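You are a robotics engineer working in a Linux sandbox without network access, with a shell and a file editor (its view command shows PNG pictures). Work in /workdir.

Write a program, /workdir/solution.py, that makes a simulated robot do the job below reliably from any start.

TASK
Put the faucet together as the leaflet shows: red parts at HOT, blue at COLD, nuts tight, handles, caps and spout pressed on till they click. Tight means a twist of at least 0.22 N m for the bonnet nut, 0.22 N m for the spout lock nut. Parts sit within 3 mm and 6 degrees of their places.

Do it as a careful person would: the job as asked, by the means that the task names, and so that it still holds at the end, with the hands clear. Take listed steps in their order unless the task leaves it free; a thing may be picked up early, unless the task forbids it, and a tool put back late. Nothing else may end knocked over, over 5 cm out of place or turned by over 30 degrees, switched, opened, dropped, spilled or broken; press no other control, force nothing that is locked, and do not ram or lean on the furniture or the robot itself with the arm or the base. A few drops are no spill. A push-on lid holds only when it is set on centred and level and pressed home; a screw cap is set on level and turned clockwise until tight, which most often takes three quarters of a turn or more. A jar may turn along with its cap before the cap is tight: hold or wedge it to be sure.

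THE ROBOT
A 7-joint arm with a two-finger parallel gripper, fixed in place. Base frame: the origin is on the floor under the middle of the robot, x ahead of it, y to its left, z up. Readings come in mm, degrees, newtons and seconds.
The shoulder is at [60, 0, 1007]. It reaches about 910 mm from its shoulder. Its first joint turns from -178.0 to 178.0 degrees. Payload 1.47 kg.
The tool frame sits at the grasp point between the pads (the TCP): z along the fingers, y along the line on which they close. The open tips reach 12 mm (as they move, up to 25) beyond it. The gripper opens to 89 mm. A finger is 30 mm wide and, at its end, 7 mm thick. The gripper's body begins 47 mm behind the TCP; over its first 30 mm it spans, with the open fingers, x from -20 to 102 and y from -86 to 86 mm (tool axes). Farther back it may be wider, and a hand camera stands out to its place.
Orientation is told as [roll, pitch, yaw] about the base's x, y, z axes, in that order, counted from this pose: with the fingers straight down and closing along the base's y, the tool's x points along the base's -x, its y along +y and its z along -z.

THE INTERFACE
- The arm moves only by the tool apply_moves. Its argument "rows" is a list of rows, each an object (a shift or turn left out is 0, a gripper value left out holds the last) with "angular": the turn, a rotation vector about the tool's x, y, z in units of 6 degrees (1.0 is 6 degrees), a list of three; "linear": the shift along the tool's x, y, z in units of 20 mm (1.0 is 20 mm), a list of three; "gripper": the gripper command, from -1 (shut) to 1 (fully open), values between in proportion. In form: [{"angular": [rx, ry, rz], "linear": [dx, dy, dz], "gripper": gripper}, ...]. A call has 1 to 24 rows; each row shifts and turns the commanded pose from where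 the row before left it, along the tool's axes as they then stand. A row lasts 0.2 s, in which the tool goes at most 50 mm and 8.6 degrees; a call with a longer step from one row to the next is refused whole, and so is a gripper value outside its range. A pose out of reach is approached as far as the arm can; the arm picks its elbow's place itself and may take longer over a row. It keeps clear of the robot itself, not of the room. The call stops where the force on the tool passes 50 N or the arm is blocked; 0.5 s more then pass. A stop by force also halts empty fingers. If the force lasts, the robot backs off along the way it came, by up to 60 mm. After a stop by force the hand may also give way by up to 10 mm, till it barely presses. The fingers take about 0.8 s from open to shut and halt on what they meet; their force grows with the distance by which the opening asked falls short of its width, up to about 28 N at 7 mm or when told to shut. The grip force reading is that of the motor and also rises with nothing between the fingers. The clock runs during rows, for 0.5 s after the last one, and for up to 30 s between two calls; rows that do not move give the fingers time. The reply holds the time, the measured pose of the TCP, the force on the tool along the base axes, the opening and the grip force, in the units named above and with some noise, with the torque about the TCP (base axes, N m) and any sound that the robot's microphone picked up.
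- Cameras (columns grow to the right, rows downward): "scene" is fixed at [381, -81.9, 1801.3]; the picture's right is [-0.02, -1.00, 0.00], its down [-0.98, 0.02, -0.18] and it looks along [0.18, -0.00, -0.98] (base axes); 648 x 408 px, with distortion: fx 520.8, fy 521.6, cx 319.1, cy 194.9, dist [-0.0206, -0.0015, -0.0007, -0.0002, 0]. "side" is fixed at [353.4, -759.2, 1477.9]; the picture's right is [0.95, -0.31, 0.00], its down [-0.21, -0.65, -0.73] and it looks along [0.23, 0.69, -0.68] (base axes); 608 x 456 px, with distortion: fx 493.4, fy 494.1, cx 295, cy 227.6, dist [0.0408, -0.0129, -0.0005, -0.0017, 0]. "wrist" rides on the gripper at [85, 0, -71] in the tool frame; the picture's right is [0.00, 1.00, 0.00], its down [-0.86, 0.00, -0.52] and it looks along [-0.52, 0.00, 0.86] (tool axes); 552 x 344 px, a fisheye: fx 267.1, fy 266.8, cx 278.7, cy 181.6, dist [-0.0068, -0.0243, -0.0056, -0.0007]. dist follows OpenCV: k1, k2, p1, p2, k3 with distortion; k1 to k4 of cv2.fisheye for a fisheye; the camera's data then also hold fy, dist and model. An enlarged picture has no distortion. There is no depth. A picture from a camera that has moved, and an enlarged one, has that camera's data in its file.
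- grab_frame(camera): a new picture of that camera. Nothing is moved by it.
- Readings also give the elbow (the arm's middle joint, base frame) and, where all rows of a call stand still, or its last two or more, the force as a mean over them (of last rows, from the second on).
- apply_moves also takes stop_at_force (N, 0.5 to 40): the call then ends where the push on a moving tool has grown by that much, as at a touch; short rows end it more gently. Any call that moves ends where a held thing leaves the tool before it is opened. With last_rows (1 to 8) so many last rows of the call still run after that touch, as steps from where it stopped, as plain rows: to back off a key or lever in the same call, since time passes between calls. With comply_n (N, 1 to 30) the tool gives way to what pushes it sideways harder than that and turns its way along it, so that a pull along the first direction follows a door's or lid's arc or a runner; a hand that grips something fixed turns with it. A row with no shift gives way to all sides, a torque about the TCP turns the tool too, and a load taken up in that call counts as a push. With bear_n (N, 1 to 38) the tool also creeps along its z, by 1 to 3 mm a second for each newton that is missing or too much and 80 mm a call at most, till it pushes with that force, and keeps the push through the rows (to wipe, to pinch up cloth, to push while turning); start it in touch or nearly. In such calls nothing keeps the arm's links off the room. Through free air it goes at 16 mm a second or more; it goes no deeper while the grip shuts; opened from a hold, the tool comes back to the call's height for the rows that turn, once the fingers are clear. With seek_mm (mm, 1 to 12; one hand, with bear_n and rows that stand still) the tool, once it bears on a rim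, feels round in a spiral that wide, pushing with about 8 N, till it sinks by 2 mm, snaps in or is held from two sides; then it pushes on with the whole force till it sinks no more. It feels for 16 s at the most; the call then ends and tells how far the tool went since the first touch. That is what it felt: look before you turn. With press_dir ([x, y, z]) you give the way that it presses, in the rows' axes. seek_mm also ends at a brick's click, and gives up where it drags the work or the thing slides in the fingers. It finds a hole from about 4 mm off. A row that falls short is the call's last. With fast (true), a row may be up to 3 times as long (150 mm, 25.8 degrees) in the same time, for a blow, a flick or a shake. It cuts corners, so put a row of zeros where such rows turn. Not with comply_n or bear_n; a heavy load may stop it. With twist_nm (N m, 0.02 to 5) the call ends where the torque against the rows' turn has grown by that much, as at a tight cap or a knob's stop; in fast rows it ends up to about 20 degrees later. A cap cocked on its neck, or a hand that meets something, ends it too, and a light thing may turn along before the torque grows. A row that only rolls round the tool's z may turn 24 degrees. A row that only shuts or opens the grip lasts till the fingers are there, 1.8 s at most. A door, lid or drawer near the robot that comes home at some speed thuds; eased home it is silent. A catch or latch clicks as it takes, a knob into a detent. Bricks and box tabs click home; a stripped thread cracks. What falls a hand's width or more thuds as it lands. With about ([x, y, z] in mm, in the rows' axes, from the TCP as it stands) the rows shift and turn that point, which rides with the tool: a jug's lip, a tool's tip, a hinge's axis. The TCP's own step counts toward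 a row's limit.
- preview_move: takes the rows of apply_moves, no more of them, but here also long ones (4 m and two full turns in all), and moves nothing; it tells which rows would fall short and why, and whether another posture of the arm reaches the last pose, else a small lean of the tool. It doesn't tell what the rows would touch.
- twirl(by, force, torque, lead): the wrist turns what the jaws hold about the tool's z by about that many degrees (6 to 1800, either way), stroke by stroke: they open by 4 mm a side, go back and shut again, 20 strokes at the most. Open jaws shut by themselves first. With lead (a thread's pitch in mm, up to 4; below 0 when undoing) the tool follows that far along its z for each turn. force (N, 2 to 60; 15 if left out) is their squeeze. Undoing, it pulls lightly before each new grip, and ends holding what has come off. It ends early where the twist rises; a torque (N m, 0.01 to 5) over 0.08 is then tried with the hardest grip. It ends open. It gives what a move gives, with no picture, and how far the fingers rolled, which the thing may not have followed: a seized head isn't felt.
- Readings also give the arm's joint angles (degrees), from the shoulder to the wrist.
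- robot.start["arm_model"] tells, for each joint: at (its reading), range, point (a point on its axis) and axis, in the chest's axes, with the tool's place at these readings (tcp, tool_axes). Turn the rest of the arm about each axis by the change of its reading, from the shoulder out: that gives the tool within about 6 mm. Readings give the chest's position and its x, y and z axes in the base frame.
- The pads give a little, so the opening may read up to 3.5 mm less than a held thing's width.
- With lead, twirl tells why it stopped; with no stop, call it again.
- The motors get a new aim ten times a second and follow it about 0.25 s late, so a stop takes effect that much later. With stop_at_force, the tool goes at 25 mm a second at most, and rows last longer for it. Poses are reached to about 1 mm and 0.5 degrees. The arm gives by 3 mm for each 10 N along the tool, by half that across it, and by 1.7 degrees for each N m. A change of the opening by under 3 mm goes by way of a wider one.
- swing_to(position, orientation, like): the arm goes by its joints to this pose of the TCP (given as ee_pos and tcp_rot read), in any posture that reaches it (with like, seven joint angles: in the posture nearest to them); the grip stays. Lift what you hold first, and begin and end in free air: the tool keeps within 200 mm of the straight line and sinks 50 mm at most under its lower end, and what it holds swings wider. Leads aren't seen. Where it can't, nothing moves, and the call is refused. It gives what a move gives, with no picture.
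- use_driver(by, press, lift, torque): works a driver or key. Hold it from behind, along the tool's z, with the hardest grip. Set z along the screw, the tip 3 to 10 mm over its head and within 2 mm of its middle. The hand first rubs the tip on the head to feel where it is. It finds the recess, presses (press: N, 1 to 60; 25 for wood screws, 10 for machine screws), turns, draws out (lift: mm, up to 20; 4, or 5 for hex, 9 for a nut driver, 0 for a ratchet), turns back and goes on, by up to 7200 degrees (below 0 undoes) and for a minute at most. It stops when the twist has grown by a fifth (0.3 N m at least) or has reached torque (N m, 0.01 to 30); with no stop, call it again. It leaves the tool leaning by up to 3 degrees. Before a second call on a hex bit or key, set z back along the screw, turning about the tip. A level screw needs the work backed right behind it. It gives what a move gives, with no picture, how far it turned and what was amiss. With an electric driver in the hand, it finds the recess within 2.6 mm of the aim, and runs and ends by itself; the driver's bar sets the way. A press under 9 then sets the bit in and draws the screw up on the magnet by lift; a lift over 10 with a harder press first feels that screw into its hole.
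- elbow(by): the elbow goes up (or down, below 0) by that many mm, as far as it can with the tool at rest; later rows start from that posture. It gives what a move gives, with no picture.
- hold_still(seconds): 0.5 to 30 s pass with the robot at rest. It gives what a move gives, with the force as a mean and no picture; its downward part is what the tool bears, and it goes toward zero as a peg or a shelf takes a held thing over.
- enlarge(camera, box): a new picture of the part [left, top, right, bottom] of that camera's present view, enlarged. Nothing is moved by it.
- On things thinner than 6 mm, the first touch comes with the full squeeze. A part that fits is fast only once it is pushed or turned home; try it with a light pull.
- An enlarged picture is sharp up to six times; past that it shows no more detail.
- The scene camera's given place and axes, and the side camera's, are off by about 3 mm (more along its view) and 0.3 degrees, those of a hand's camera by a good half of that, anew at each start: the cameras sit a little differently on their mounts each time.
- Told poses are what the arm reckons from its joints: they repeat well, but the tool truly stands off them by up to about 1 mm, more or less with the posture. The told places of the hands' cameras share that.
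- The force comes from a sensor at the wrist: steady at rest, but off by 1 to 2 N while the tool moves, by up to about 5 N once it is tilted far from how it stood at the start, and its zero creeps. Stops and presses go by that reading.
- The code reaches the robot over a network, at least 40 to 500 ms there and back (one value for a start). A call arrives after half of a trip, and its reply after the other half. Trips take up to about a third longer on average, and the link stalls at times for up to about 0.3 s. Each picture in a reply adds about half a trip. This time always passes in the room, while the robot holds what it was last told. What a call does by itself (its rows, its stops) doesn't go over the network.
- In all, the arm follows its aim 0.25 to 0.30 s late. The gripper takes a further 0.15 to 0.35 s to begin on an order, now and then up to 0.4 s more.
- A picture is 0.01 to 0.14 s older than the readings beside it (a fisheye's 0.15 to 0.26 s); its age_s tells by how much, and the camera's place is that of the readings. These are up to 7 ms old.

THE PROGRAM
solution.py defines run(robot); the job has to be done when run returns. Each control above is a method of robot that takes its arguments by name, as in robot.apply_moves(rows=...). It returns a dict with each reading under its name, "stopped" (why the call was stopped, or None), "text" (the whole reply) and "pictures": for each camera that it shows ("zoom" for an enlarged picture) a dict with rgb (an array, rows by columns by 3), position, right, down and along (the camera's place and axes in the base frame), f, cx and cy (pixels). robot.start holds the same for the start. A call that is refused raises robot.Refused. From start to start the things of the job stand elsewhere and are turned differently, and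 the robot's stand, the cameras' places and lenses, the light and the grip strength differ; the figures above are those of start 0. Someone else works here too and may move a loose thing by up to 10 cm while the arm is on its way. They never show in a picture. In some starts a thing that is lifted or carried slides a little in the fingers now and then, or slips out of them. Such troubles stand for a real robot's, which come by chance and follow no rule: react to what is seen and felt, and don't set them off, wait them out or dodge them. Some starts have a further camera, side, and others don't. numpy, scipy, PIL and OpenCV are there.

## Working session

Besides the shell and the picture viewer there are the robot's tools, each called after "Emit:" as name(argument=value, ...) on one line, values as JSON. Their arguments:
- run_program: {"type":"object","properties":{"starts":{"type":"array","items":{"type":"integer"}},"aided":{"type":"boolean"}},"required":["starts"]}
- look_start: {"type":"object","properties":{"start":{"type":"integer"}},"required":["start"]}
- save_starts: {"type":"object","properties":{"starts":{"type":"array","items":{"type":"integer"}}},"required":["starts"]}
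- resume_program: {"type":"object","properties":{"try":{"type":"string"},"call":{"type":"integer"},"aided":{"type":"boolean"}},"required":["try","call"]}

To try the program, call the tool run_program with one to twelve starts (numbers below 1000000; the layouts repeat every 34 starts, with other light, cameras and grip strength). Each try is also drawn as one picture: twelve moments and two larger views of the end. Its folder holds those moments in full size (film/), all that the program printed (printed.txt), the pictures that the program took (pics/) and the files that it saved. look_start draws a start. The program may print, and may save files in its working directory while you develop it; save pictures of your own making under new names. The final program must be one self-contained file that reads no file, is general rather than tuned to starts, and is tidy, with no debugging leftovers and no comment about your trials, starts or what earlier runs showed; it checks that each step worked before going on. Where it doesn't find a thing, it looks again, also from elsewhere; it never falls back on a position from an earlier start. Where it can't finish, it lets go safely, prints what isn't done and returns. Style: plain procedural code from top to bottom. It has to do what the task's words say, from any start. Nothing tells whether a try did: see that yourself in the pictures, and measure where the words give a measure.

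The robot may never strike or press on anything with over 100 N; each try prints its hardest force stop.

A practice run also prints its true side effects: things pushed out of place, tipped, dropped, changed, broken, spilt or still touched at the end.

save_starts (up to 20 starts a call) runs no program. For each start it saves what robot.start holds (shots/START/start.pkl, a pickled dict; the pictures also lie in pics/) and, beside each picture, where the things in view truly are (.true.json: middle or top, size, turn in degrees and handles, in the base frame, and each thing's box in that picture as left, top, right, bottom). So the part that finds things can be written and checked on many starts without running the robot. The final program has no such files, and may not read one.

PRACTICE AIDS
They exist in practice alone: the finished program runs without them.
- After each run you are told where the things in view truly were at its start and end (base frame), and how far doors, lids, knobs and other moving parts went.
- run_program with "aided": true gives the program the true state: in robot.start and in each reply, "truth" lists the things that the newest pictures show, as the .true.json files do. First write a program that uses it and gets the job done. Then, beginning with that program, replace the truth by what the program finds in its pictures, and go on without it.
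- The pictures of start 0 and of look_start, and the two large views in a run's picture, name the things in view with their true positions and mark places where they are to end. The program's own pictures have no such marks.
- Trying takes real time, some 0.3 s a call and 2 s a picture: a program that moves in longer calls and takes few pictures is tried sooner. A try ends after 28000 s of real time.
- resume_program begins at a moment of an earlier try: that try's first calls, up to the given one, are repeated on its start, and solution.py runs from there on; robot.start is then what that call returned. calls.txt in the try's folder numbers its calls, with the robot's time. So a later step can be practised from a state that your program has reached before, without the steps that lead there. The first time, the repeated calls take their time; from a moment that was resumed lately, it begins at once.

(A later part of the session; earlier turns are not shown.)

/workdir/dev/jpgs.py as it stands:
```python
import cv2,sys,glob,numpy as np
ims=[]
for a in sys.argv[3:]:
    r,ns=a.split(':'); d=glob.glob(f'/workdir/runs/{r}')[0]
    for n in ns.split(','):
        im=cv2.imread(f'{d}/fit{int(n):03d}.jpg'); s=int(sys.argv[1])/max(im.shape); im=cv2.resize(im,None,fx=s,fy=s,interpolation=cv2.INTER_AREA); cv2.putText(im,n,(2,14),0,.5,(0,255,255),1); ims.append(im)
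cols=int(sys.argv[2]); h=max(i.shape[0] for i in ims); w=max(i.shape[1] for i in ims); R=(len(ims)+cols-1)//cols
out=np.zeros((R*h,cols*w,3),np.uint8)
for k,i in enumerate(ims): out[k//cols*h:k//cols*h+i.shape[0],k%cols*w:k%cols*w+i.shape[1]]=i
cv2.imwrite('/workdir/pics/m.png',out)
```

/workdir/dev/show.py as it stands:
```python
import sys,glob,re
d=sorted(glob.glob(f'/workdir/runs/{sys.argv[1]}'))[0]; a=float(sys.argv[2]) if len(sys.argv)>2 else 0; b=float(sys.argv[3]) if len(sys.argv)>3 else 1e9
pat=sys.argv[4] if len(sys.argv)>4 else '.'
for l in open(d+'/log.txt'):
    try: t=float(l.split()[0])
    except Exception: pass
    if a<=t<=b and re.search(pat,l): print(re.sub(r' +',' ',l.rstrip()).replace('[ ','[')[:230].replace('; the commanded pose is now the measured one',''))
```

```bash
cd /workdir; for r in runs/03[3-8]_*; do grep -h ' identify' $r/log.txt | sed -e 's/  */ /g' -e "s#^#$(basename $r) #" -e 's/facing [-0-9]* //g' -e 's/.*\(03[3-8]_start[0-9]*\) [0-9]* identify \([0-9]*\) \([a-z ]*\) mid.*score [0-9.]* ->/\1 \2 \3 ->/' ; done | grep -v None | cut -c1-130; for r in runs/03[3-8]_*; do grep -h ' identify' $r/log.txt; done | grep -c None
```

```text
033_start37  168 identify 20 ring mid [-152.4 -260.9 744. ] tilt 0 under 740.0 score 0.90 -> ring mid [-153.1 -260.9 744. ] tilt 0
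033_start37  242 identify 30 ring mid [-152.2 -261.2 744. ] tilt 0 under 740.0 score 0.89 -> ring mid [-152.8 -261.4 744. ] tilt 0
033_start37  930 identify 72 bell mid [-195.4 -168. 757.5] tilt 0 under 740.0 score 0.93 -> bell mid [-195.5 -168.1 757.5] tilt 0 
033_start40  197 identify 19 red cartridge mid [-117.7 160.6 771. ] tilt 0 under 740.0 score 0.76 -> red cartridge mid [-117.4 160
033_start40  595 identify 40 lock nut mid [-110.9 -37.8 746. ] tilt 0 under 740.0 score 0.98 -> lock nut mid [-110.4 -37.9 746. ] 
033_start40  1057 identify 77 blue cap mid [-145. -110.5 746.7] tilt 0 under 739.6 score 0.94 -> blue cap mid [-142.9 -110.4 747. 
033_start46  222 identify 29 bonnet nut mid [-209.5 39.6 751. ] tilt 0 under 740.0 score 0.88 -> bonnet nut mid [-209.9 39.6 751. 
034_start1  165 identify 15 ring mid [ -86.7 -259.5 744. ] tilt 0 under 740.0 score 0.95 -> ring mid [ -86.9 -259.5 744. ] tilt 0 
034_start1  885 identify 54 collar mid [-110.6 -65.5 751. ] tilt 0 under 740.0 score 0.57 -> collar mid [-109.6 -55.9 751.1] tilt 
034_start1  926 identify 56 collar mid [-145.1 -30.3 763.1] tilt 101 under 739.0 score 0.73 -> collar mid [-133.4 -32.4 764.3] til
034_start1  968 identify 58 collar mid [-146.2 -29.9 750.4] tilt 0 under 739.2 score 0.63 -> collar mid [-143.5 -30.1 751. ] tilt 
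034_start1  1089 identify 71 blue cap mid [-157.3 -149.1 747. ] tilt 0 under 740.0 score 0.88 -> blue cap mid [-157.2 -152.7 748.9
034_start1  1141 !! identify Trouble the arm was stopped on its way | pose [-38.3 84.4 958.4 -95. -10.5] open 88.9
034_start1  1832 !! identify Trouble the arm was stopped on its way | pose [-39.5 116.5 958.4 -97.2 -11.7] open 88.9
034_start2  274 identify 27 lock nut mid [-148. 63.7 746. ] tilt 0 under 740.0 score 0.97 -> lock nut mid [-148.4 62.8 746. ] tilt
034_start2  296 identify 28 red cap mid [-65.2 63.2 747. ] tilt 0 under 740.0 score 0.89 -> red cap mid [-64.6 63.3 747. ] tilt 0 
034_start2  318 identify 29 bonnet nut mid [-117.7 86.7 751. ] tilt 0 under 740.0 score 0.76 -> bonnet nut mid [-116.3 80.1 751.2]
034_start2  504 identify 35 bonnet nut mid [-164.7 139.9 759.9] tilt 90 under 742.2 score 0.81 -> bonnet nut mid [-158.8 139.3 758
034_start2  549 identify 37 bonnet nut mid [-165. 139.8 752.6] tilt 0 under 741.6 score 0.74 -> bonnet nut mid [-166.4 138.1 751. 
034_start2  1081 identify 66 handle mid [-82.2 101.7 753. ] tilt 0 under 740.0 score 0.72 -> handle mid [-81.4 100.4 753. ] tilt 0
034_start2  1160 identify 72 handle mid [-144. 99.1 752.8] tilt 0 under 739.8 score 0.57 -> handle mid [-142.1 97.1 753. ] tilt 0 
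034_start2  1238 identify 77 handle mid [-139.8 -18.1 753. ] tilt 0 under 740.0 score 0.78 -> handle mid [-139.2 -19.2 753. ] tilt
034_start2  1332 identify 86 red cap mid [-65.5 64.1 747. ] tilt 0 under 740.0 score 0.89 -> red cap mid [-64.8 64.2 747. ] tilt 0
034_start2  1398 identify 91 red cap mid [-66.2 60.7 747. ] tilt 0 under 740.0 score 0.90 -> red cap mid [-65.1 60.8 747. ] tilt 0
034_start2  1465 identify 96 red cap mid [-66.5 60.9 747. ] tilt 0 under 740.0 score 0.91 -> red cap mid [-65.2 61. 747. ] tilt 0 
034_start2  1530 identify 101 red cap mid [-67.4 57. 747. ] tilt 0 under 740.0 score 0.89 -> red cap mid [-66.5 57. 747. ] tilt 0 
034_start2  1597 identify 106 red cap mid [-67. 59.7 747. ] tilt 0 under 740.0 score 0.73 -> red cap mid [-66.4 57.5 747. ] tilt 0
034_start3  228 identify 40 red cartridge mid [-177.2 9.6 771. ] tilt 0 under 740.0 score 0.76 -> red cartridge mid [-177.4 9.7 77
034_start3  1045 identify 69 bell mid [ 75.7 157.3 764.2] tilt 97 under 740.0 score 0.50 -> bell mid [ 66.9 142.3 765.8] tilt 97 u
034_start3  1207 identify 78 bell mid [ 66.9 142.3 765.8] tilt 97 under 741.6 score 0.51 -> bell mid [ 66.1 145. 764.9] tilt 100 u
034_start3  1482 identify 88 bell mid [-244.7 37.7 764.2] tilt 97 under 740.0 score 0.80 -> bell mid [-228.4 21.9 764.6] tilt 95 u
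034_start3  1542 identify 90 bell mid [-155.2 50.4 760.5] tilt 0 under 742.8 score 0.55 -> bell mid [-152.3 52.2 757.5] tilt 0 und
034_start4  883 identify 65 handle mid [ -99.9 -125.3 753. ] tilt 0 under 740.0 score 0.76 -> handle mid [ -99.2 -124.3 753. ] til
034_start6  195 identify 19 red cartridge mid [-114.2 196.6 771. ] tilt 0 under 740.0 score 0.80 -> red cartridge mid [-114.4 196.
034_start6  285 identify 28 blue cartridge mid [-79.1 -85.4 771. ] tilt 0 under 740.0 score 0.83 -> blue cartridge mid [-79.6 -85.
034_start6  650 identify 45 lock nut mid [-67.1 -32.3 746. ] tilt 0 under 740.0 score 0.93 -> lock nut mid [-67.2 -32.3 746. ] til
034_start6  937 identify 58 bell mid [-79.8 35.3 757.5] tilt 0 under 740.0 score 0.90 -> bell mid [-80.2 35.2 757.5] tilt 0 under 
034_start6  1090 identify 75 collar mid [-112.4 -9.6 751. ] tilt 0 under 740.0 score 0.97 -> collar mid [-111.9 -9.7 751. ] tilt 0
034_start7  600 !! identify Trouble the arm was stopped on its way | pose [ 58.7 53.7 889. -101.6 5.8] open 88.8
034_start7  1473 !! identify Trouble the arm was stopped on its way | pose [ 55.1 31.1 881.2 -100.3 11.9] open 88.8
035_start10  430 identify 31 bonnet nut mid [-145.5 -130.1 751. ] tilt 0 under 740.0 score 0.86 -> bonnet nut mid [-144.6 -129.6 7
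035_start10  977 identify 56 collar mid [-72.2 -46. 751. ] tilt 0 under 740.0 score 0.98 -> collar mid [-72.2 -45.7 751. ] tilt 0 
035_start10  1118 identify 69 handle mid [-160.4 -207.2 753. ] tilt 0 under 740.0 score 0.80 -> handle mid [-160.8 -206.2 753. ] t
035_start10  1221 identify 78 red cap mid [-64.4 55.3 747. ] tilt 0 under 740.0 score 0.90 -> red cap mid [-64.5 57.8 748.1] tilt 
035_start11  760 identify 40 bell mid [-202.6 242.2 757.5] tilt 0 under 740.0 score 0.94 -> bell mid [-202.9 241.7 757.5] tilt 0 u
035_start13  151 identify 15 ring mid [-205.8 -299.7 744. ] tilt 0 under 740.0 score 0.96 -> ring mid [-206.1 -300.5 744. ] tilt 0
035_start13  568 identify 40 lock nut mid [-76.9 49.4 746. ] tilt 0 under 740.0 score 0.97 -> lock nut mid [-77.1 49.6 746. ] tilt
035_start13  935 identify 62 bell mid [-143.8 110.9 757.5] tilt 0 under 740.0 score 0.95 -> bell mid [-143.8 110.8 757.5] tilt 0 u
035_start13  1149 identify 87 red cap mid [-115. 83.3 747. ] tilt 0 under 740.0 score 0.80 -> red cap mid [-112.8 84.7 749.1] tilt
035_start13  1189 identify 89 red cap mid [-145. 90. 748.3] tilt 18 under 740.3 score 0.58 -> red cap mid [-145.1 92.6 747. ] tilt
035_start13  1392 identify 111 spout mid [-129.2 -125.8 753.9] tilt 92 under 740.0 score 0.97 -> spout mid [-144.1 -145. 754.5] ti
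035_start14  234 identify 19 red cartridge mid [-107.2 119.9 749. ] tilt 90 under 740.0 score 0.91 -> red cartridge mid [-112.1 11
035_start14  277 !! identify Trouble the arm was stopped on its way | pose [-140.9 163.7 911. 48.3 -11.9] open 88.4
035_start14  326 identify 21 red cartridge mid [-141.9 149.6 771. ] tilt 0 under 740.0 score 0.77 -> red cartridge mid [-142.4 150
035_start14  477 identify 33 bonnet nut mid [-156.5 110.3 751. ] tilt 0 under 740.0 score 0.87 -> bonnet nut mid [-155.8 110.6 751
035_start14  1227 identify 70 handle mid [ -88.8 -183.5 753. ] tilt 0 under 740.0 score 0.79 -> handle mid [ -87.8 -183.1 753. ] t
035_start14  1363 identify 81 red cap mid [-65.3 92.9 747. ] tilt 0 under 740.0 score 0.92 -> red cap mid [-65. 91.3 747.1] tilt 1
035_start14  1420 identify 83 red cap mid [-145.4 89.9 751.6] tilt 120 under 740.5 score 0.67 -> red cap mid [-142.1 84.7 748.9] t
035_start14  1470 identify 85 red cap mid [-145. 79.4 748.5] tilt 18 under 740.4 score 0.64 -> red cap mid [-147. 77.4 747. ] tilt
035_start14  1744 identify 107 spout mid [-110.3 -161. 753.9] tilt 92 under 740.0 score 0.97 -> spout mid [ -88.7 -132.6 754.5] ti
035_start14  1802 identify 109 spout mid [-105.2 -161.8 753.9] tilt 92 under 740.0 score 0.97 -> spout mid [ -87.8 -132.9 754.9] t
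035_start14  1868 identify 111 spout mid [-104.6 -161.9 753.9] tilt 92 under 740.0 score 0.97 -> spout mid [ -90.5 -130.3 754.4] t
035_start14  1922 identify 113 spout mid [-106.3 -161.3 753.9] tilt 92 under 740.0 score 0.97 -> spout mid [ -89.3 -132.5 753.5] t
035_start14  1988 identify 115 spout mid [-104.5 -161.5 753.9] tilt 92 under 740.0 score 0.97 -> spout mid [ -88.4 -138.8 754. ] t
035_start15  234 identify 20 red cartridge mid [-81.4 138.9 749. ] tilt 90 under 740.0 score 0.93 -> red cartridge mid [-86.1 134.
035_start16  200 identify 19 red cartridge mid [-112.2 136.7 749. ] tilt 90 under 740.0 score 0.92 -> red cartridge mid [-115. 134
035_start16  233 !! identify Trouble the arm was stopped on its way | pose [-161.7 159. 909.9 -23. -11.3] open 88.9
035_start16  274 identify 21 red cartridge mid [-164.9 161. 771. ] tilt 0 under 740.0 score 0.79 -> red cartridge mid [-164.9 160.
035_start16  718 identify 42 lock nut mid [-78. 31.1 746. ] tilt 0 under 740.0 score 0.98 -> lock nut mid [-77.9 31.1 746. ] tilt 
035_start16  1059 identify 59 bell mid [-137.3 -129. 757.5] tilt 0 under 740.0 score 0.92 -> bell mid [-137.3 -128.8 757.5] tilt 0
035_start16  1191 identify 72 handle mid [-71.4 115.7 756.7] tilt 55 under 740.0 score 0.85 -> handle mid [-62.7 115.2 757.1] tilt
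035_start16  1266 identify 78 handle mid [-145.6 170.3 752.8] tilt 0 under 739.7 score 0.56 -> handle mid [-144.1 170.2 753. ] til
035_start16  1346 identify 83 handle mid [-145. -119.7 753. ] tilt 0 under 740.0 score 0.74 -> handle mid [-146.7 -119.6 753. ] ti
035_start16  1445 identify 92 red cap mid [ 54.9 208.6 747. ] tilt 0 under 740.0 score 0.93 -> red cap mid [ 54.8 208. 747. ] tilt
035_start8  206 identify 27 red cartridge mid [-146.8 173.3 749. ] tilt 90 under 740.0 score 0.92 -> red cartridge mid [-154.2 172
035_start8  243 identify 29 red cartridge mid [-145.7 260.1 748.9] tilt 91 under 739.9 score 0.65 -> red cartridge mid [-145.3 262
035_start8  284 identify 31 red cartridge mid [-145.3 260. 771.1] tilt 0 under 740.0 score 0.70 -> red cartridge mid [-144.1 259.9
035_start8  959 identify 61 bell mid [-145. -270.1 757.5] tilt 0 under 740.0 score 0.89 -> bell mid [-145.4 -271. 757.5] tilt 0 un
035_start8  1228 identify 92 rod mid [-76.6 266.5 745.6] tilt 88 under 740.0 score 0.86 -> rod mid [-74.9 256.3 746.4] tilt 87 und
035_start8  1387 identify 106 spout mid [ 43. -304.5 753.9] tilt 92 under 740.0 score 0.98 -> spout mid [ 49.3 -276.7 754.8] tilt 
035_start8  1507 identify 110 spout mid [ 42.7 -304.4 753.9] tilt 92 under 740.0 score 0.98 -> spout mid [ 49.2 -276.9 755.7] tilt
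035_start8  1544 identify 111 spout mid [ 48.5 -295.7 753.9] tilt 92 under 740.0 score 0.97 -> spout mid [ 58.4 -267.8 754.1] tilt
035_start9  203 identify 23 lock nut mid [-169.3 49. 746. ] tilt 0 under 740.0 score 0.96 -> lock nut mid [-169.6 49.1 746. ] tilt
035_start9  223 identify 24 blue cartridge mid [-89. 34.5 749. ] tilt 90 under 740.0 score 0.91 -> blue cartridge mid [-94.9 36. 7
035_start9  265 identify 26 blue cartridge mid [-145.4 -260. 772.7] tilt 0 under 741.7 score 0.74 -> blue cartridge mid [-143.4 -2
035_start9  490 identify 39 bonnet nut mid [-136.1 -105.2 751. ] tilt 0 under 740.0 score 0.83 -> bonnet nut mid [-135.3 -104.4 75
036_start13  1327 identify 1 spout mid [-144. -145. 753.9] tilt 92 under 740.0 score 0.60 -> spout mid [-146.8 -147. 753. ] tilt 9
037_start13  1327 identify 1 spout mid [-144. -145. 754.] tilt 92 under 740.0 score 0.60 -> spout mid [-143.7 -144.9 753.7] tilt 9
037_start13  1404 identify 10 spout mid [-165.3 -9.4 785.2] tilt 105 under 759.1 score 0.70 -> spout mid [-170.8 -15.3 753.7] tilt
037_start13  1475 identify 19 spout mid [-164.6 0.7 756.9] tilt 97 under 738.8 score 0.71 -> spout mid [-165.9 0.9 753.3] tilt 92 
037_start13  1536 identify 28 spout mid [-164.6 -19.7 795.8] tilt 118 under 756.0 score 0.72 -> spout mid [-164.9 -45.9 753.6] til
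038_start37  543 identify 37 lock nut mid [-90.7 130.9 746. ] tilt 0 under 740.0 score 0.97 -> lock nut mid [-92.1 132.9 746. ] ti
038_start46  154 identify 15 ring mid [-215.2 -272.9 744. ] tilt 0 under 740.0 score 0.93 -> ring mid [-215.3 -273.2 744. ] tilt 0
038_start68  202 identify 19 red cartridge mid [ 69.8 300.4 749. ] tilt 90 under 740.0 score 0.91 -> red cartridge mid [ 80.9 303.
038_start68  267 identify 21 red cartridge mid [-185.3 30.5 749.5] tilt 90 under 740.5 score 0.68 -> red cartridge mid [-178.7 25.
038_start68  317 identify 23 red cartridge mid [-185.1 9.9 774.9] tilt 0 under 743.9 score 0.68 -> red cartridge mid [-183.8 9.4 7
038_start68  1300 identify 91 spout mid [-129.9 -168.8 754. ] tilt 92 under 740.0 score 0.97 -> spout mid [-134.8 -191. 753.7] til
038_start68  1359 identify 93 spout mid [-144.8 -220. 753.8] tilt 93 under 739.8 score 0.70 -> spout mid [-142.3 -219.8 754. ] til
038_start68  1415 identify 95 spout mid [-154.6 -189.6 753.8] tilt 93 under 739.7 score 0.72 -> spout mid [-154.2 -186.7 753.3] ti
038_start68  1480 identify 97 spout mid [-145.3 -259.4 753.4] tilt 92 under 740.2 score 0.70 -> spout mid [-141.6 -258.8 753.6] ti
038_start68  1533 identify 99 spout mid [-154.7 -190.1 753.4] tilt 92 under 740.1 score 0.71 -> spout mid [-153.8 -186.6 753.5] ti
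038_start68  1597 identify 101 spout mid [-144.7 -260.1 753.6] tilt 92 under 740.3 score 0.71 -> spout mid [-141.9 -259.7 753.3] t
038_start68  1648 identify 103 spout mid [-155.3 -189.4 753.5] tilt 92 under 740.1 score 0.70 -> spout mid [-154.6 -186.6 753.1] t
038_start68  1712 identify 105 spout mid [-144.6 -259.9 753.3] tilt 92 under 740.2 score 0.70 -> spout mid [-141.9 -259.7 753.7] t
038_start68  1769 identify 107 spout mid [-155. -189.3 754.9] tilt 93 under 741.3 score 0.71 -> spout mid [-154.9 -187.5 753.5] ti
038_start68  1851 identify 109 spout mid [-145.4 -259.9 753.7] tilt 93 under 740.3 score 0.71 -> spout mid [-141.8 -259.4 753.6] t
038_start68  1906 identify 111 spout mid [-155.1 -189. 753.7] tilt 92 under 740.5 score 0.71 -> spout mid [-154.3 -186.4 753.1] ti
038_start68  1972 identify 113 spout mid [-145.3 -259.5 753.2] tilt 92 under 740.4 score 0.70 -> spout mid [-141.9 -259.1 753.5] t
038_start68  2029 identify 115 spout mid [-154.7 -190.3 753.4] tilt 93 under 739.9 score 0.71 -> spout mid [-153.9 -188.3 753.3] t
038_start68  2094 identify 117 spout mid [-144.2 -260.2 753.8] tilt 92 under 740.3 score 0.71 -> spout mid [-141.2 -259.3 754.1] t
038_start68  2149 identify 119 spout mid [-155. -190.1 754. ] tilt 93 under 740.1 score 0.72 -> spout mid [-154.3 -188. 753.5] til
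038_start68  2216 identify 121 spout mid [-145. -259.5 753.7] tilt 92 under 740.1 score 0.70 -> spout mid [-141.4 -258.6 753.7] ti
038_start68  2268 identify 123 spout mid [-154.5 -190.9 753.6] tilt 93 under 740.1 score 0.72 -> spout mid [-153.7 -188.2 753.2] t
038_start68  2349 identify 125 spout mid [-145. -259.9 753.5] tilt 92 under 740.5 score 0.70 -> spout mid [-141.9 -259.5 753.6] ti
038_start68  2403 identify 127 spout mid [-155.4 -189.9 754.1] tilt 93 under 740.4 score 0.72 -> spout mid [-154.4 -187.3 753.4] t
038_start68  2468 identify 129 spout mid [-144.8 -259.7 754.1] tilt 92 under 740.7 score 0.71 -> spout mid [-141.1 -259.1 753.9] t
038_start68  2522 identify 131 spout mid [-154.8 -190.5 754. ] tilt 93 under 740.2 score 0.72 -> spout mid [-154. -187.8 753.1] ti
038_start69  1061 identify 85 rod mid [ 70.3 -78.4 745.6] tilt 88 under 740.0 score 0.95 -> rod mid [ 84.7 -97.8 748.6] tilt 86 un
038_start69  1445 identify 105 rod mid [-81.5 73.5 745.6] tilt 88 under 740.0 score 0.53 -> rod mid [-55.5 87.8 746.6] tilt 87 und
038_start70  1112 identify 111 spout mid [-101.6 -108.6 754. ] tilt 92 under 740.0 score 0.97 -> spout mid [ -73.5 -106.5 753.5] t
038_start72  552 identify 39 lock nut mid [-120.1 -9.7 746. ] tilt 0 under 740.0 score 0.92 -> lock nut mid [-120.3 -9.8 746. ] ti
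038_start73  942 identify 70 handle mid [-147.6 -102. 753. ] tilt 0 under 740.0 score 0.74 -> handle mid [-147.2 -103.6 753. ] til
038_start74  385 identify 32 ring mid [-202.6 -171.8 744. ] tilt 0 under 740.0 score 0.88 -> ring mid [-203.1 -171.9 744. ] tilt 0
038_start74  1230 identify 92 handle mid [-145.3 199.9 753.7] tilt 0 under 740.7 score 0.75 -> handle mid [-144.4 198.4 753. ] til
038_start74  1340 identify 102 blue cap mid [-144.7 -110.3 746.9] tilt 0 under 739.9 score 0.94 -> blue cap mid [-143.4 -111.4 747
038_start75  738 identify 40 ring mid [ 75.2 136.4 767. ] tilt 90 under 740.0 score 0.79 -> ring mid [ 84.2 128.8 767.7] tilt 95 u
038_start75  1044 identify 55 ring mid [ -1.9 330.6 744. ] tilt 0 under 740.0 score 0.56 -> ring mid [ -1.7 333.3 744. ] tilt 0 un
038_start75  1344 identify 76 bonnet nut mid [-130.8 -87.1 751. ] tilt 0 under 740.0 score 0.85 -> bonnet nut mid [-130.8 -86.9 75
207
```

```bash
cd /workdir; python3 dev/show.py 038_start68 0 60 'deck'; python3 dev/show.py 038_start68 1150 1425 '' | cut -c1-210 | head -60; echo; python3 dev/show.py 038_start70 1100 1400 '' | cut -c1-210| head -50
```

```text
 20 deck [716.5 -119.9 0. ] -0.2 shoulder [-656.7 118. 1007. ] mount [-0.26, 1.77, 0.18, -0.15, 0.03, 0.12]
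 1155 picked open 14.4 grip 28.4 held [-23.7 -1. 129.3] j [8.3, 48.5, 2.7, 64.2, -1.1, 55.4, -4.4]
 1168 fit 77 fitted rod at [38.7 16.2 811.9] d [-0.2 -0.1 -0.4] rot [-0. -0.2 -0. ] share 0.91 n 86
 1168 fit 78 fitted rod at [38.6 16.2 811.8] d [0.2 -0.1 -0.3] rot [-0.1 -0. -0. ] share 0.91 n 86
 1168 fit 79 fitted rod at [38.1 16.2 809.7] d [-0.3 -0.1 -0.7] rot [-0.1 -0.6 0. ] share 0.86 n 86
 1168 fit 80 fitted rod at [38.1 23.1 812.1] d [1. -1.1 -0.2] rot [0.4 0.4 -0. ] share 0.86 n 86
 1168 fit 81 fitted rod at [33.9 16.8 812.1] d [1.2 -0.3 -0.2] rot [0.1 0.4 -0. ] share 0.84 n 86
 1168 fit 82 measure_mate hole at [38.1 0.2 798. ] d [0.1 0.2 0. ] rot [0. 0. 0.] share 1.00 n 36
 1174 settle miss [-0.2 0.2 1.1 0.2 0.1] pose [34.1 -0.5 930.5 -5. 12.2]
 1178 lower 4 gap 0.2 F [0.2 0.6 0.2] xy [39.2 0.3]
 1182 fit 83 seen_on_mate rod at [39.7 0.3 751.2] d [-0.3 2.3 -0.8] rot [1.1 0.2 0. ] share 0.85 n 60
 1182 == STEP spout on the middle post real 755 calls 333
 1182 pick spout [55.4 -250.1 748. ] pose [34.6 -251.1 868.9 0.1 30. ] side 0 slack 14
 1185 fit 84 look_closely spout at [55.3 -249.9 748. ] d [-0.1 0.2 0. ] rot [0. 0. 0.4] share 0.83 n 76
 1191 picked open 20.8 grip 28.2 held [-43. -1. 115.] j [-34.7, 54.1, 5.8, 62.2, 17.5, 39.2, -43.5]
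 1200 ease left 0.7 push [-0.4 0.3 -3. ]
 1207 ~ ['heard: thud', 'stopped in row 19: the held thing left the tool'] F [0.8 2. 0. ] open 0.0 pose [-94.7 -126.3 871.5 0.4 30.2]
 1207 !! install Trouble the arm was stopped on its way | pose [-94.7 -126.3 871.5 0.4 30.2] open 0.0
 1216 fit 85 seen_on_mate spout at [0.1 0.2 846.7] d [0.1 0.2 0.7] rot [0. 0. 0.1] share 0.47 n 118
 1220 fit 86 seen_on_mate spout at [-0.4 0.1 828. ] d [-0.4 0.1 0. ] rot [0. 0. -0.] share 0.61 n 114
 1220 == STEP spout on the middle post real 776 calls 351
 1220 pick spout [-0.4 0.1 828. ] pose [-21.2 -0.9 948.9 -0. 30. ] side 0 slack 14
 1224 fit 87 look_closely spout at [-1.3 1. 828. ] d [0.1 -0. 0. ] rot [0. 0. -0.3] share 0.69 n 100
 1230 !! take Trouble the spout is not in the fingers | pose [-22.5 0.2 948.3 -0. 30.2] open 0.0
 1239 fit 88 seen_on_mate spout at [-0.1 -0. 847.2] d [-0.1 -0. -0.8] rot [0. 0. -0.1] share 0.42 n 118
 1244 fit 89 seen_on_mate spout at [0.1 -0.1 828. ] d [0.1 -0.1 0. ] rot [0. 0. -0.1] share 0.55 n 114
 1247 fit 90 seen_on_mate spout at [-0.2 -0.4 851.1] d [-0.2 -0.4 1.1] rot [0. 0. -0.8] share 0.54 n 114
 1281 finds [('spout', [-130, -169, 754], 92, 0.97), ('spout', [-139, -163, 754], 92, 0.97), ('spout', [-149, -145, 754], 92, 0.96), ('spout', [71, -89, 754], 92, 0.95), ('spout', [71, 84, 754], 92, 0.94), ('sp
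 1300 identify 91 spout mid [-129.9 -168.8 754. ] tilt 92 facing 0 under 740.0 score 0.97 -> spout mid [-134.8 -191. 753.7] tilt 93 facing 122 under 740.0 score 0.70 26s
 1300 survey [('spout', [-64, -219, 757], 0.7)] missing []
 1300 == STEP spout on the middle post real 843 calls 377
 1300 pick spout [-64.2 -219.4 757.3] pose [-92.8 -175.6 772.8 -58. 1. ] side 0 slack 8 spout mid [-134.8 -191. 753.7] tilt 93 facing 122 under 740.0 score 0.70 depth 7 hold (28, 52, 0) next 1
 1321 fit 92 look_closely spout at [-64. -219.4 757.3] d [0.2 0. 0. ] rot [0. -0. 0.1] share 0.81 n 145
 1329 picked open 28.1 grip 27.6 held [52.4 -1. 16.2] j [-18.5, 45.6, -11.8, 84.7, 10.3, 50.2, 24.6]
 1342 set down spout mid [-144.8 -220. 753.8] tilt 93 facing -144 under 739.8 score 0.70 pose [-164.4 -179.9 839.1 36.9 1.1] j [-37.6, 28.0, 6.8, 101.4, -2.8, 50.4, -66.5]
 1359 identify 93 spout mid [-144.8 -220. 753.8] tilt 93 facing -144 under 739.8 score 0.70 -> spout mid [-142.3 -219.8 754. ] tilt 93 facing -143 under 740.0 score 0.72 28s
 1359 pick spout [-119.7 -147.2 757.7] pose [-161. -179.2 773. 36.7 1. ] side 0 slack 8 spout mid [-142.3 -219.8 754. ] tilt 93 facing -143 under 740.0 score 0.72 depth 7 hold (28, 52, 0) next 1
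 1380 fit 94 look_closely spout at [-119.9 -147.3 757.7] d [-0.2 -0.1 0. ] rot [0. 0. 0.2] share 0.78 n 144
 1388 picked open 28.1 grip 28.2 held [52.2 -1. 16.8] j [-35.8, 35.0, 4.9, 102.1, -2.7, 42.8, -66.8]
 1403 set down spout mid [-154.6 -189.6 753.8] tilt 93 facing 78 under 739.7 score 0.72 pose [-113.7 -206.7 839.6 -101.5 1.2] j [-13.0, 41.2, -24.0, 83.1, 16.9, 59.0, 61.4]
 1415 identify 95 spout mid [-154.6 -189.6 753.8] tilt 93 facing 78 under 739.7 score 0.72 -> spout mid [-154.2 -186.7 753.3] tilt 92 facing 78 under 740.0 score 0.70 23s
 1415 pick spout [-122.9 -256. 756.6] pose [-113.3 -204.6 772.5 -101.7 1. ] side 0 slack 8 spout mid [-154.2 -186.7 753.3] tilt 92 facing 78 under 740.0 score 0.70 depth 7 hold (28, 52, 0) next 1

 1112 identify 111 spout mid [-101.6 -108.6 754. ] tilt 92 facing 0 under 740.0 score 0.97 -> spout mid [-73.5 -106.5 753.5] tilt 93 facing 126 under 740.0 score 0.73 25s
 1112 survey [('spout', [-73, -183, 757], 0.73)] missing []
 1112 == STEP spout on the middle post real 761 calls 373
 1112 pick spout [-73.4 -182.6 756.7] pose [-111.3 -129.9 768.4 -53.8 61. ] side -6 slack 8 spout mid [-73.5 -106.5 753.5] tilt 93 facing 126 under 740.0 score 0.73 depth 7 hold (28, 52, 0) next None
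 1137 fit 112 look_closely spout at [-74.1 -181.8 756.7] d [-0.7 -0.2 0. ] rot [-0. 0. -0.3] share 0.79 n 116
 1144 picked open 28.1 grip 20.7 held [21.1 0.4 63.3] j [27.6, 52.7, 24.7, 132.7, 56.0, -78.7, -9.5]
 1157 fit 113 fitted spout at [-0.7 1.3 872.6] d [1.3 -0. -0.7] rot [0.2 0.9 -0. ] share 0.58 n 73
 1157 fit 114 fitted spout at [-1.4 16.4 875.2] d [1. -0.8 -0.8] rot [0.7 1. -0. ] share 0.72 n 60
 1157 fit 115 fitted spout at [-1.4 16.3 874.5] d [0.7 -0.9 -0.7] rot [0.3 0.8 -0. ] share 0.61 n 61
 1157 fit 116 fitted spout at [-0.6 11.8 871.8] d [0.4 -0. -0. ] rot [0.3 0.4 -0. ] share 0.61 n 64
 1157 fit 117 fitted spout at [-1.5 16.5 874. ] d [0.5 -0.9 -1. ] rot [-0.1 1.3 -0. ] share 0.63 n 67
 1157 fit 118 measure_mate post at [0.1 0.5 798. ] d [0.1 0.5 0. ] rot [0. 0. 0.] share 0.79 n 38
 1163 settle miss [0.4 1. -0.3 0.2 0.1] pose [0.6 13.3 920.8 89.4 -45.6]
 1164 lower 4 gap 30.0 F [0.3 -0.3 -2.6] xy [0.7 0.2]
 1167 fit 119 fitted spout at [-0.5 -0.3 871.8] d [0.2 -0.4 -0.2] rot [0. 0.2 -0. ] share 0.56 n 63
 1167 fit 120 fitted spout at [-0.4 -1.8 871.2] d [0.3 -0.2 -0.2] rot [0. 0.2 -0. ] share 0.69 n 64
 1167 fit 121 fitted spout at [-0.4 -1.4 871.1] d [-0.9 -0.2 0.8] rot [0. -0.7 -0. ] share 0.59 n 66
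 1167 fit 122 fitted spout at [-0.3 -2.6 871.7] d [-0.1 -0.1 -0.8] rot [-0. 0.6 0. ] share 0.64 n 73
 1167 fit 123 fitted spout at [-0.3 6.4 873. ] d [0.5 -0.2 -0.7] rot [0.2 0.7 0. ] share 0.67 n 69
 1167 fit 124 measure_mate post at [-0.1 0.5 798. ] d [-0.1 0.5 0. ] rot [0. 0. 0.] share 0.92 n 52
 1172 settle miss [0.1 -0.2 0.6 -0. 0.6] pose [0.7 14.5 921.4 89.4 -45.6]
 1173 lower 4 gap 29.8 F [0.1 -0.3 -2.2] xy [0.1 0. ]
 1176 fit 125 fitted spout at [-0. 0.7 870.8] d [0.3 -0. -0.3] rot [0.1 -0.2 -0. ] share 0.68 n 65
 1176 fit 126 fitted spout at [-0. 1.2 870.8] d [-0.3 -0. 0.1] rot [0. -0.4 -0. ] share 0.70 n 67
 1176 fit 127 fitted spout at [-0. 0.6 870.8] d [0.7 -0. -0.5] rot [0.1 0.4 0. ] share 0.69 n 64
 1176 fit 128 fitted spout at [-0.6 6.1 871.7] d [0.1 -0.7 -0.2] rot [0.4 0.2 0. ] share 0.80 n 71
 1176 fit 129 fitted spout at [-0.6 5.7 871.6] d [1.3 -0.6 -1.1] rot [0.5 1.7 0. ] share 0.80 n 70
 1176 fit 130 measure_mate post at [-0.1 0.6 798. ] d [-0.1 0.6 0. ] rot [0. 0. 0.] share 1.00 n 44
 1180 settle miss [-0.2 0.1 2.1 -0.2 0.1] pose [1.3 14.1 919.1 89.4 -52.5]
 1181 lower 4 gap 29.9 F [-0.3 -0.6 -0.2] xy [-0.2 -3.4]
 1184 fit 131 fitted spout at [-0.1 0.9 872.3] d [0.5 0.1 -0.5] rot [-0. 0.5 0. ] share 0.78 n 69
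 1184 fit 132 fitted spout at [-0.1 -0.4 871.8] d [0.5 0.1 -0.3] rot [-0.1 0.2 -0. ] share 0.77 n 71
 1184 fit 133 fitted spout at [-0.4 -4. 871.5] d [1. -0.2 -1. ] rot [0.4 1.3 0. ] share 0.63 n 68
 1184 fit 134 fitted spout at [-0.2 1.6 872.2] d [-0.4 0. 0.4] rot [-0.1 -0.4 -0. ] share 0.77 n 70
 1184 fit 135 fitted spout at [-0.1 -1.2 871.2] d [1. 0.1 -0.7] rot [0.2 0.7 0. ] share 0.70 n 69
 1184 fit 136 measure_mate post at [-0. 0.9 798. ] d [-0. 0.9 0. ] rot [0. 0. 0.] share 1.00 n 52
 1190 settle miss [0.1 -0.3 -0.1 -0.1 -0. ] pose [1.3 19.1 919.1 89.4 -53. ]
 1192 ~ ['heard: snap'] F [1.1 -2.9 -0.8] open 26.7 pose [1.4 18.1 904.6 89.1 -52.7]
 1192 lower 4 gap 17.0 F [1.1 -2.9 -0.8] xy [0.1 1.7] click
 1193 ~ ['heard: pop'] F [0.3 -0.3 0. ] open 35.6 pose [1.2 19.2 904.3 89.7 -52.7]
 1198 fit 137 seen_on_mate spout at [-0.2 0.4 828.5] d [-0.2 0.4 0.5] rot [0. 0. 0.3] share 0.47 n 142
 1203 fit 138 seen_on_mate spout at [-0.1 0.3 827.8] d [-0.1 0.3 -0.2] rot [0. 0. 0.2] share 0.44 n 142
 1206 fit 139 seen_on_mate spout at [0. -0.3 829.8] d [0. -0.3 1.8] rot [0. 0. -0.] share 0.64 n 121
 1208 END real 820 calls 416 fitted 17
```

```bash
cd /workdir; for r in runs/03[58]_*; do echo $(basename $r) $(grep -h ' deck ' $r/log.txt | sed 's/.*shoulder//; s/mount.*//'); done; head -3 runs/038_start68/calls.txt; awk '$0 ~ /1[23][0-9][0-9]\./' runs/038_start68/calls.txt | sed -n '1,200p' | awk '{print}' | grep -n 'enlarge' | sed -n '8,22p' | cut -c1-100
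```

```text
035_start10 [-571.5 175.4 1006.9]
035_start11 [-523.8 124.8 1006.9]
035_start13 [-572. 124.5 1007.1]
035_start14 [-570.4 129.4 1007. ]
035_start15 [-573.1 227.5 1007.1]
035_start16 [-672.6 77.7 1006.9]
035_start8 [-624.3 179. 1006.9]
035_start9 [-671.4 179.2 1006.9]
038_start37 [-572.3 181.9 1007. ]
038_start46 [-671.3 128.7 1007.1]
038_start68 [-656.7 118. 1007. ]
038_start69 [-673.7 174.2 1007. ]
038_start70 [-571.4 28.8 1007. ]
038_start71 [-571.6 175.7 1007. ]
038_start72 [-571. 75.7 1007.1]
038_start73 [-671.5 124.9 1007. ]
038_start74 [-573.9 226.1 1006.8]
038_start75 [-571.9 175.6 1007. ]
1 1.2 s hold_still
2 1.4 s grab_frame
3 1.8 s grab_frame
28:451 1252.7 s enlarge
30:453 1255.5 s enlarge
32:455 1258.3 s enlarge
34:457 1261.1 s enlarge
36:459 1264.0 s enlarge
38:461 1266.8 s enlarge
40:463 1269.8 s enlarge
42:465 1272.5 s enlarge
44:467 1275.3 s enlarge
46:469 1278.3 s enlarge
48:471 1281.2 s enlarge
51:474 1290.3 s enlarge
53:476 1295.2 s enlarge
55:478 1300.0 s enlarge
57:480 1321.5 s enlarge
```

```bash
cd /workdir; grep -l "pop" runs/*/log.txt; grep -h "pop" runs/*/log.txt | cut -c1-150 | head; ls runs/038_start70 | grep -v fit; ls runs/038_start70/film; python3 dev/show.py 038_start71 0 1e9 '' | tail -22 | cut -c1-170
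```

```text
runs/025_start11/log.txt
runs/025_start4/log.txt
runs/031_start37/log.txt
runs/031_start39/log.txt
runs/031_start44/log.txt
runs/033_start35/log.txt
runs/033_start37/log.txt
runs/033_start40/log.txt
runs/034_start2/log.txt
runs/038_start46/log.txt
runs/038_start70/log.txt
   832     ~ ['heard: pop'] F [0.5 0.5 0.3] open 51.2 pose [ -1.2 100.1 875.3 -45.   -0.7]
   792     ~ ['heard: pop'] F [-0.1 -1.1  0.4] open 51.2 pose [  -1.1 -103.6  875.9  -44.8   -0.5]
  1069     ~ ['heard: pop'] F [-0.  -0.6  0. ] open 53.1 pose [ -0.4  99.7 875.3 -45.5  -0.7]
   875     ~ ['heard: pop'] F [ 0.  -1.   0.6] open 51.2 pose [  -1.1 -101.9  878.5  135.5   -5.8]
   869     ~ ['heard: pop'] F [-0.   0.8  0.3] open 51.3 pose [  -0.9 -100.2  875.6 -135.1   -0.2]
   819     ~ ['heard: pop'] F [ 0.1 -0.4 -0.5] open 54.1 pose [ -1.6 -98.6 877.8 -45.2  10.9]
  1067     ~ ['heard: pop'] F [ 0.1 -0.6  0.1] open 51.2 pose [ -1.2 102.5 873.9 -44.9   0.1]
  1112     ~ ['heard: pop'] F [ 0.1 -0.8 -0.5] open 51.5 pose [  -4.8 -101.9  877.9   45.6   10.1]
   954     ~ ['heard: pop'] F [-0.7  0.1 -0.4] open 51.2 pose [ -1.1 101.  875.3  45.7  -0.6]
  1124     ~ ['heard: pop'] F [ 0.7 -0.  -0.7] open 54.8 pose [ -0.2 104.2 874.5 -45.7  -0.5]
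calls.txt
film
film.png
log.txt
pics
printed.txt
solution.py
00_0s.png
01_24s.png
02_66s.png
03_91s.png
04_118s.png
05_155s.png
06_216s.png
07_378s.png
08_571s.png
09_756s.png
10_1036s.png
11_1209s.png
 944 fit 68 fitted rod at [42.9 16.5 810.9] d [2.2 0.3 -0.3] rot [0. 1.1 0. ] share 0.79 n 87
 944 fit 69 measure_mate hole at [38. 0. 798.] d [0. 0. 0.] rot [0. 0. 0.] share 1.00 n 36
 948 settle miss [-0. -0.3 2.1 0. -0. ] pose [38.7 0.7 928.2 -23.1 0.5]
 953 lower 4 gap 0.1 F [0.1 0.1 0.9] xy [38.4 -0.5]
 956 fit 70 seen_on_mate rod at [39.5 -1.1 752.8] d [0.5 -1.1 0.8] rot [-0.3 -0.1 0. ] share 0.90 n 60
 956 == STEP spout on the middle post real 611 calls 283
 956 pick spout [55.8 -249.9 748. ] pose [39.3 -249.4 866.1 0.2 24. ] side 0 slack 14
 959 fit 71 look_closely spout at [55.9 -250. 748. ] d [0.1 -0.1 0. ] rot [0. 0. 0.3] share 0.93 n 76
 965 picked open 20.7 grip 28.2 held [-32.8 0.6 115. ] j [-4.7, 49.8, 17.9, 69.3, 2.2, 43.7, -42.0]
 975 ease left 0.5 push [-0.1 0.2 -2.4]
 986 fit 72 fitted spout at [1.1 0.6 873.7] d [-0.1 -0.5 0.2] rot [0.1 0.6 0. ] share 0.96 n 56
 986 fit 73 fitted spout at [1.1 0.6 873.5] d [0.3 -0.5 -0.1] rot [0.1 -0.2 -0. ] share 0.98 n 59
 986 fit 74 fitted spout at [1.1 0.6 875.7] d [0.3 -0.5 0.4] rot [0.1 0.6 -0. ] share 1.00 n 57
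 986 fit 75 fitted spout at [1.2 0.6 875.4] d [-1.5 -0.5 -0.5] rot [0.1 -1.3 0. ] share 0.98 n 59
 986 fit 76 fitted spout at [14.1 0. 876.3] d [0.1 -0. -0. ] rot [-0.1 0.1 0. ] share 0.62 n 61
 990 settle miss [0.1 0.2 2.3 0.3 0.3] pose [-16. -0. 978.4 0.2 23.1]
 994 lower 4 gap -1.0 F [-0.6 -0.3 -1.1] xy [-0.5 -0. ]
 997 ~ ['heard: snap'] F [2.3 -0.3 -1.4] open 20.7 pose [-14.6 0.1 944.5 0.4 23.7]
 997 lower 11 gap -2.3 F [2.3 -0.3 -1.4] xy [1.6 -0.2] click
 998 lower 3 gap -2.2 F [3.1 -0.7 -1.5] xy [1.5 -0.1] click
 1004 fit 77 seen_on_mate spout at [-0.1 -0. 827.3] d [-0.1 -0. -0.7] rot [0. 0. 0.] share 0.81 n 136
 1008 END real 643 calls 306 fitted 17
```

```bash
cd /workdir; python3 dev/jpgs.py 400 4 038_start70:119,130,132,136,137,138,139 038_start68:86
```

```text
(no output)
```

View /workdir/pics/m.png

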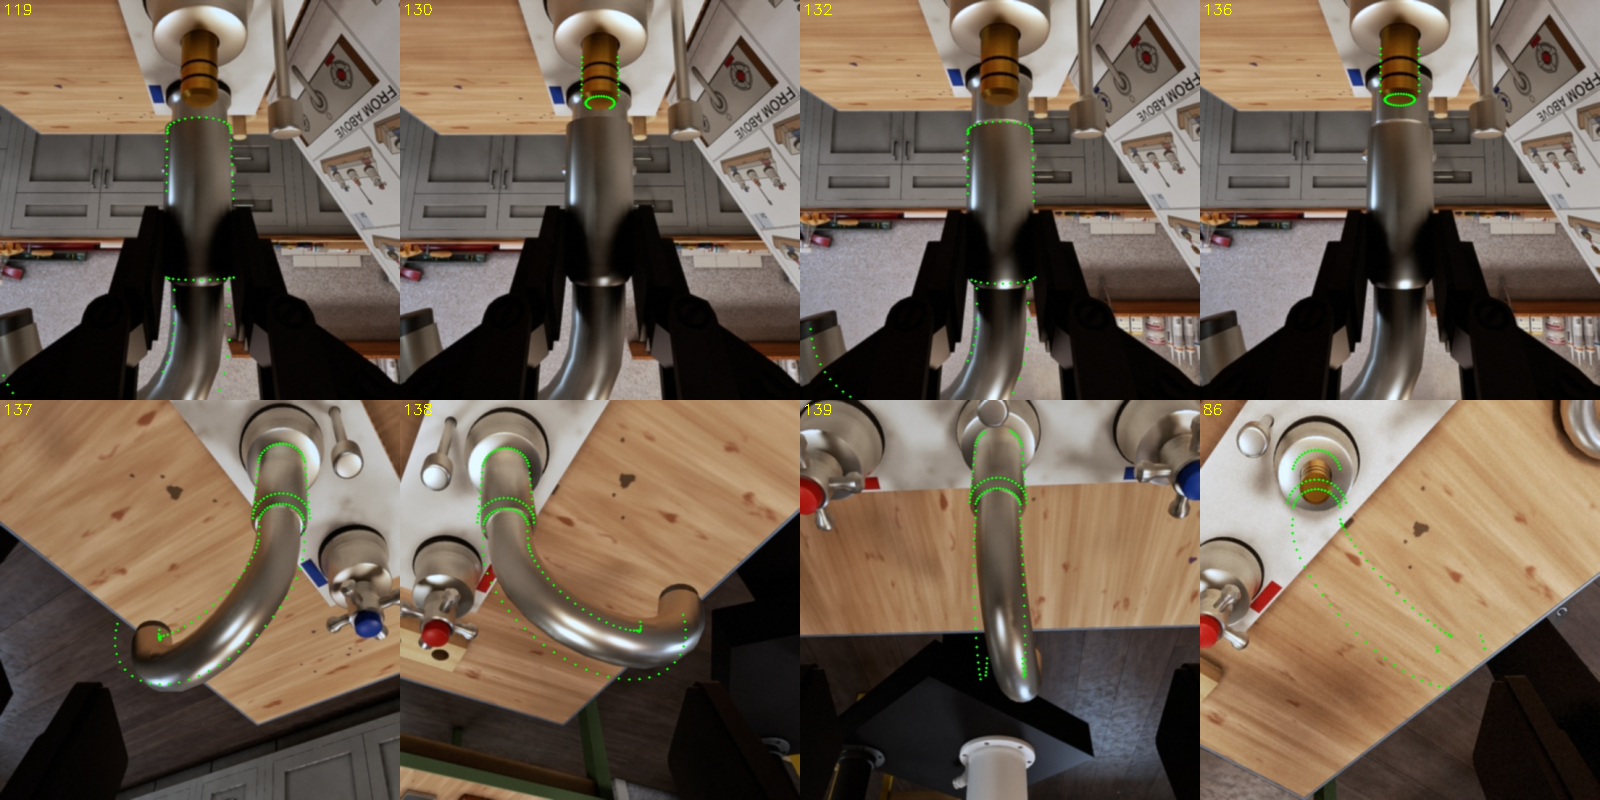

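```bash
cd /workdir; for r in 025_start11 031_start37 033_start35 034_start2 038_start46; do echo == $r; grep -B7 -A3 "pop" runs/$r/log.txt | sed 's/  */ /g' | cut -c1-170; done; python3 - <<'E'
import cv2
a=cv2.imread('/workdir/runs/038_start70/film.png'); print(a.shape)
h=a.shape[0]; cv2.imwrite('/workdir/pics/m.png',a[int(h*0.58):])
E
```

```text
== 025_start11
 815 settle miss [-0.1 0.1 0.1 -0. 0.1] pose [ -0.9 100.8 890.7 -45. -0.7]
 817 lower 4 gap 13.9 F [0.1 0.7 0.1] xy [ 1.1 100.9] 
 820 lower 11 gap 11.9 F [ 0.1 0.6 -0.8] xy [ -0.5 100.9] 
 821 lower 3 gap 11.9 F [-0.4 0.2 -0.6] xy [ -0.5 100.9] 
 829 ~ ['heard: snap'] F [-1.6 0.8 5.5] open 42.8 pose [ -1.2 100.2 875.3 -45.1 -0.4]
 829 ease left -4.1 push [-2.2 0.5 5.6]
 831 lower 3 gap 0.1 F [1.1 0.9 1. ] xy [ -0.3 100.8] click
 832 ~ ['heard: pop'] F [0.5 0.5 0.3] open 51.2 pose [ -1.2 100.1 875.3 -45. -0.7]
 834 fit 47 seated_part handle at [ -0.1 101.2 846.2] d [0.2 0.4 0.2] rot [ 0. 0. -0.6] share 0.80 n 112
 834 == STEP handle at COLD real 655 calls 200
 834 pick handle [-115.9 -179.6 740. ] pose [-115.1 -180.5 768.8 41.7 0. ] side 0 slack 14
== 031_start37
 1060 fit 66 fitted handle at [ -3.4 105.9 878.9] d [ 0. -0.2 -0.2] rot [ 0. 1.1 -0. ] share 0.46 n 112
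 1060 fit 67 fitted handle at [ -0.7 104.7 873.4] d [-0.5 -1.2 0.3] rot [ 0.1 1. -0. ] share 0.46 n 112
 1061 settle miss [-0. -0. 2.1 0.1 0.3] pose [ -0.6 100.2 891.3 -45.2 -0.6]
 1063 lower 4 gap 11.9 F [-0.1 -0.2 0.1] xy [ 0.5 102.1] 
 1067 ~ ['heard: snap'] F [-4.6 3.1 6.7] open 45.1 pose [ -0.5 101. 875.3 -45.5 -0.2]
 1067 lower 11 gap -0.5 F [-4.6 3.1 6.7] xy [ 0.3 102.3] click
 1068 lower 3 gap -0.6 F [0.4 0.8 0.1] xy [ 0.3 102.4] click
 1069 ~ ['heard: pop'] F [-0. -0.6 0. ] open 53.1 pose [ -0.4 99.7 875.3 -45.5 -0.7]
 1071 fit 68 seen_on_mate handle at [ 0.2 102.2 847. ] d [0.2 0.6 1. ] rot [ 0. 0. -2.] share 0.80 n 112
 1071 == STEP handle at COLD real 1164 calls 344
 1071 pick handle [ -98.8 -197.3 740. ] pose [-101.1 -198.7 771.6 45.5 12. ] side 0 slack 8
== 033_start35
 806 fit 60 fitted handle at [-23. -77.6 873.6] d [ 0.8 -1.2 0.1] rot [ 0.1 0.8 -0. ] share 0.84 n 112
 806 fit 61 measure_mate stem at [ 1. -100.7 798. ] d [1. 0.9 0. ] rot [0. 0. 0.] share 0.64 n 36
 810 settle miss [ 0.2 0.2 0.5 -0.5 -0.1] pose [ -1.6 -99.5 892.7 -44.8 11.2]
 812 lower 4 gap 0.5 F [ 0.8 -1.3 -1.1] xy [ 1.4 -101.2] 
 816 ~ ['heard: snap'] F [-0.9 -1.3 0.3] open 46.4 pose [ -1.3 -100.3 877.7 -45.4 11.2]
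 816 lower 11 gap 0.5 F [-0.9 -1.3 0.3] xy [ 1.3 -101.4] click
 817 lower 3 gap 0.5 F [ 0.3 -1.6 0.3] xy [ 1.3 -101.4] click
 819 ~ ['heard: pop'] F [ 0.1 -0.4 -0.5] open 54.1 pose [ -1.6 -98.6 877.8 -45.2 10.9]
 820 fit 62 seen_on_mate handle at [ 0.6 -101.1 845.5] d [ 0.6 0.5 -0.5] rot [ 0. 0. -0.1] share 0.83 n 112
 820 == STEP red cap at HOT real 981 calls 225
 820 pick cap [-134.1 97.8 740. ] pose [-134.1 98. 772.3 -15. 0. ] side 0 slack 14
== 034_start2
 1111 fit 68 fitted handle at [-23.2 125.1 872.2] d [1. 0.5 0. ] rot [0.2 0.6 0. ] share 0.91 n 112
 1111 fit 69 measure_mate stem at [ 0.5 102.6 798. ] d [0.5 1. 0. ] rot [0. 0. 0.] share 0.85 n 52
 1115 settle miss [-0.1 -0.1 1.2 -0.4 -0.2] pose [ 0.1 103.5 890.2 -45.2 -0.5]
 1118 lower 4 gap 0.1 F [ 2.4 -1.6 -2.3] xy [ 0.8 102.3] 
 1120 ~ ['heard: snap'] F [ 0.6 -2.6 -0.4] open 46.4 pose [ 0.2 102.5 874.8 -45.7 -0.5]
 1120 lower 11 gap 0.1 F [ 0.6 -2.6 -0.4] xy [ 0.6 101.7] click
 1122 lower 3 gap 0.1 F [ 0.7 -2.5 -0.3] xy [ 0.6 101.7] click
 1124 ~ ['heard: pop'] F [ 0.7 -0. -0.7] open 54.8 pose [ -0.2 104.2 874.5 -45.7 -0.5]
 1125 fit 70 seen_on_mate handle at [ 0.3 102. 846. ] d [ 0.3 0.4 -0. ] rot [0. 0. 0.5] share 0.82 n 112
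 1125 == STEP handle at COLD real 737 calls 303
 1125 pick handle [-81.4 100.4 740. ] pose [-86.5 102. 768.3 -19.9 30. ] side 0 slack 14
== 038_start46
 868 settle miss [-0. -0.3 0.7 -0.1 0.1] pose [ -2. 103.8 893.6 135.1 -12. ]
 869 lower 4 gap 12.6 F [-0.8 0.8 -0.9] xy [ -0.7 101.8] 
 872 fit 59 fitted handle at [ 24.3 77. 874.4] d [-0.1 -0. -0. ] rot [ 0.1 -0.2 -0. ] share 0.83 n 112
 872 fit 60 measure_mate stem at [ -0.6 101.7 798. ] d [-0.6 0.1 0. ] rot [0. 0. 0.] share 0.94 n 52
 879 settle miss [-0.1 -0.5 -0.1 0.2 0.3] pose [ -2. 103.7 893.5 135.1 -11.8]
 881 ~ ['heard: snap'] F [2.9 0.4 0.7] open 43.5 pose [ -1. 104.1 878.9 135.3 -11.4]
 881 lower 4 gap 0.8 F [2.9 0.4 0.7] xy [ 0.3 102.3] click
 882 ~ ['heard: pop'] F [0.4 0.3 0.5] open 51.5 pose [ -1.5 103.5 879.5 135.2 -11.4]
 884 fit 61 seen_on_mate handle at [ -0. 101.7 845.9] d [-0. 0.1 -0.1] rot [ 0. 0. -0.] share 0.86 n 112
 884 == STEP handle at COLD real 569 calls 244
 884 pick handle [-147.9 -224.6 740. ] pose [-149.1 -224.1 770.3 -23.5 6. ] side 0 slack 14
(1000, 1280, 3)
```

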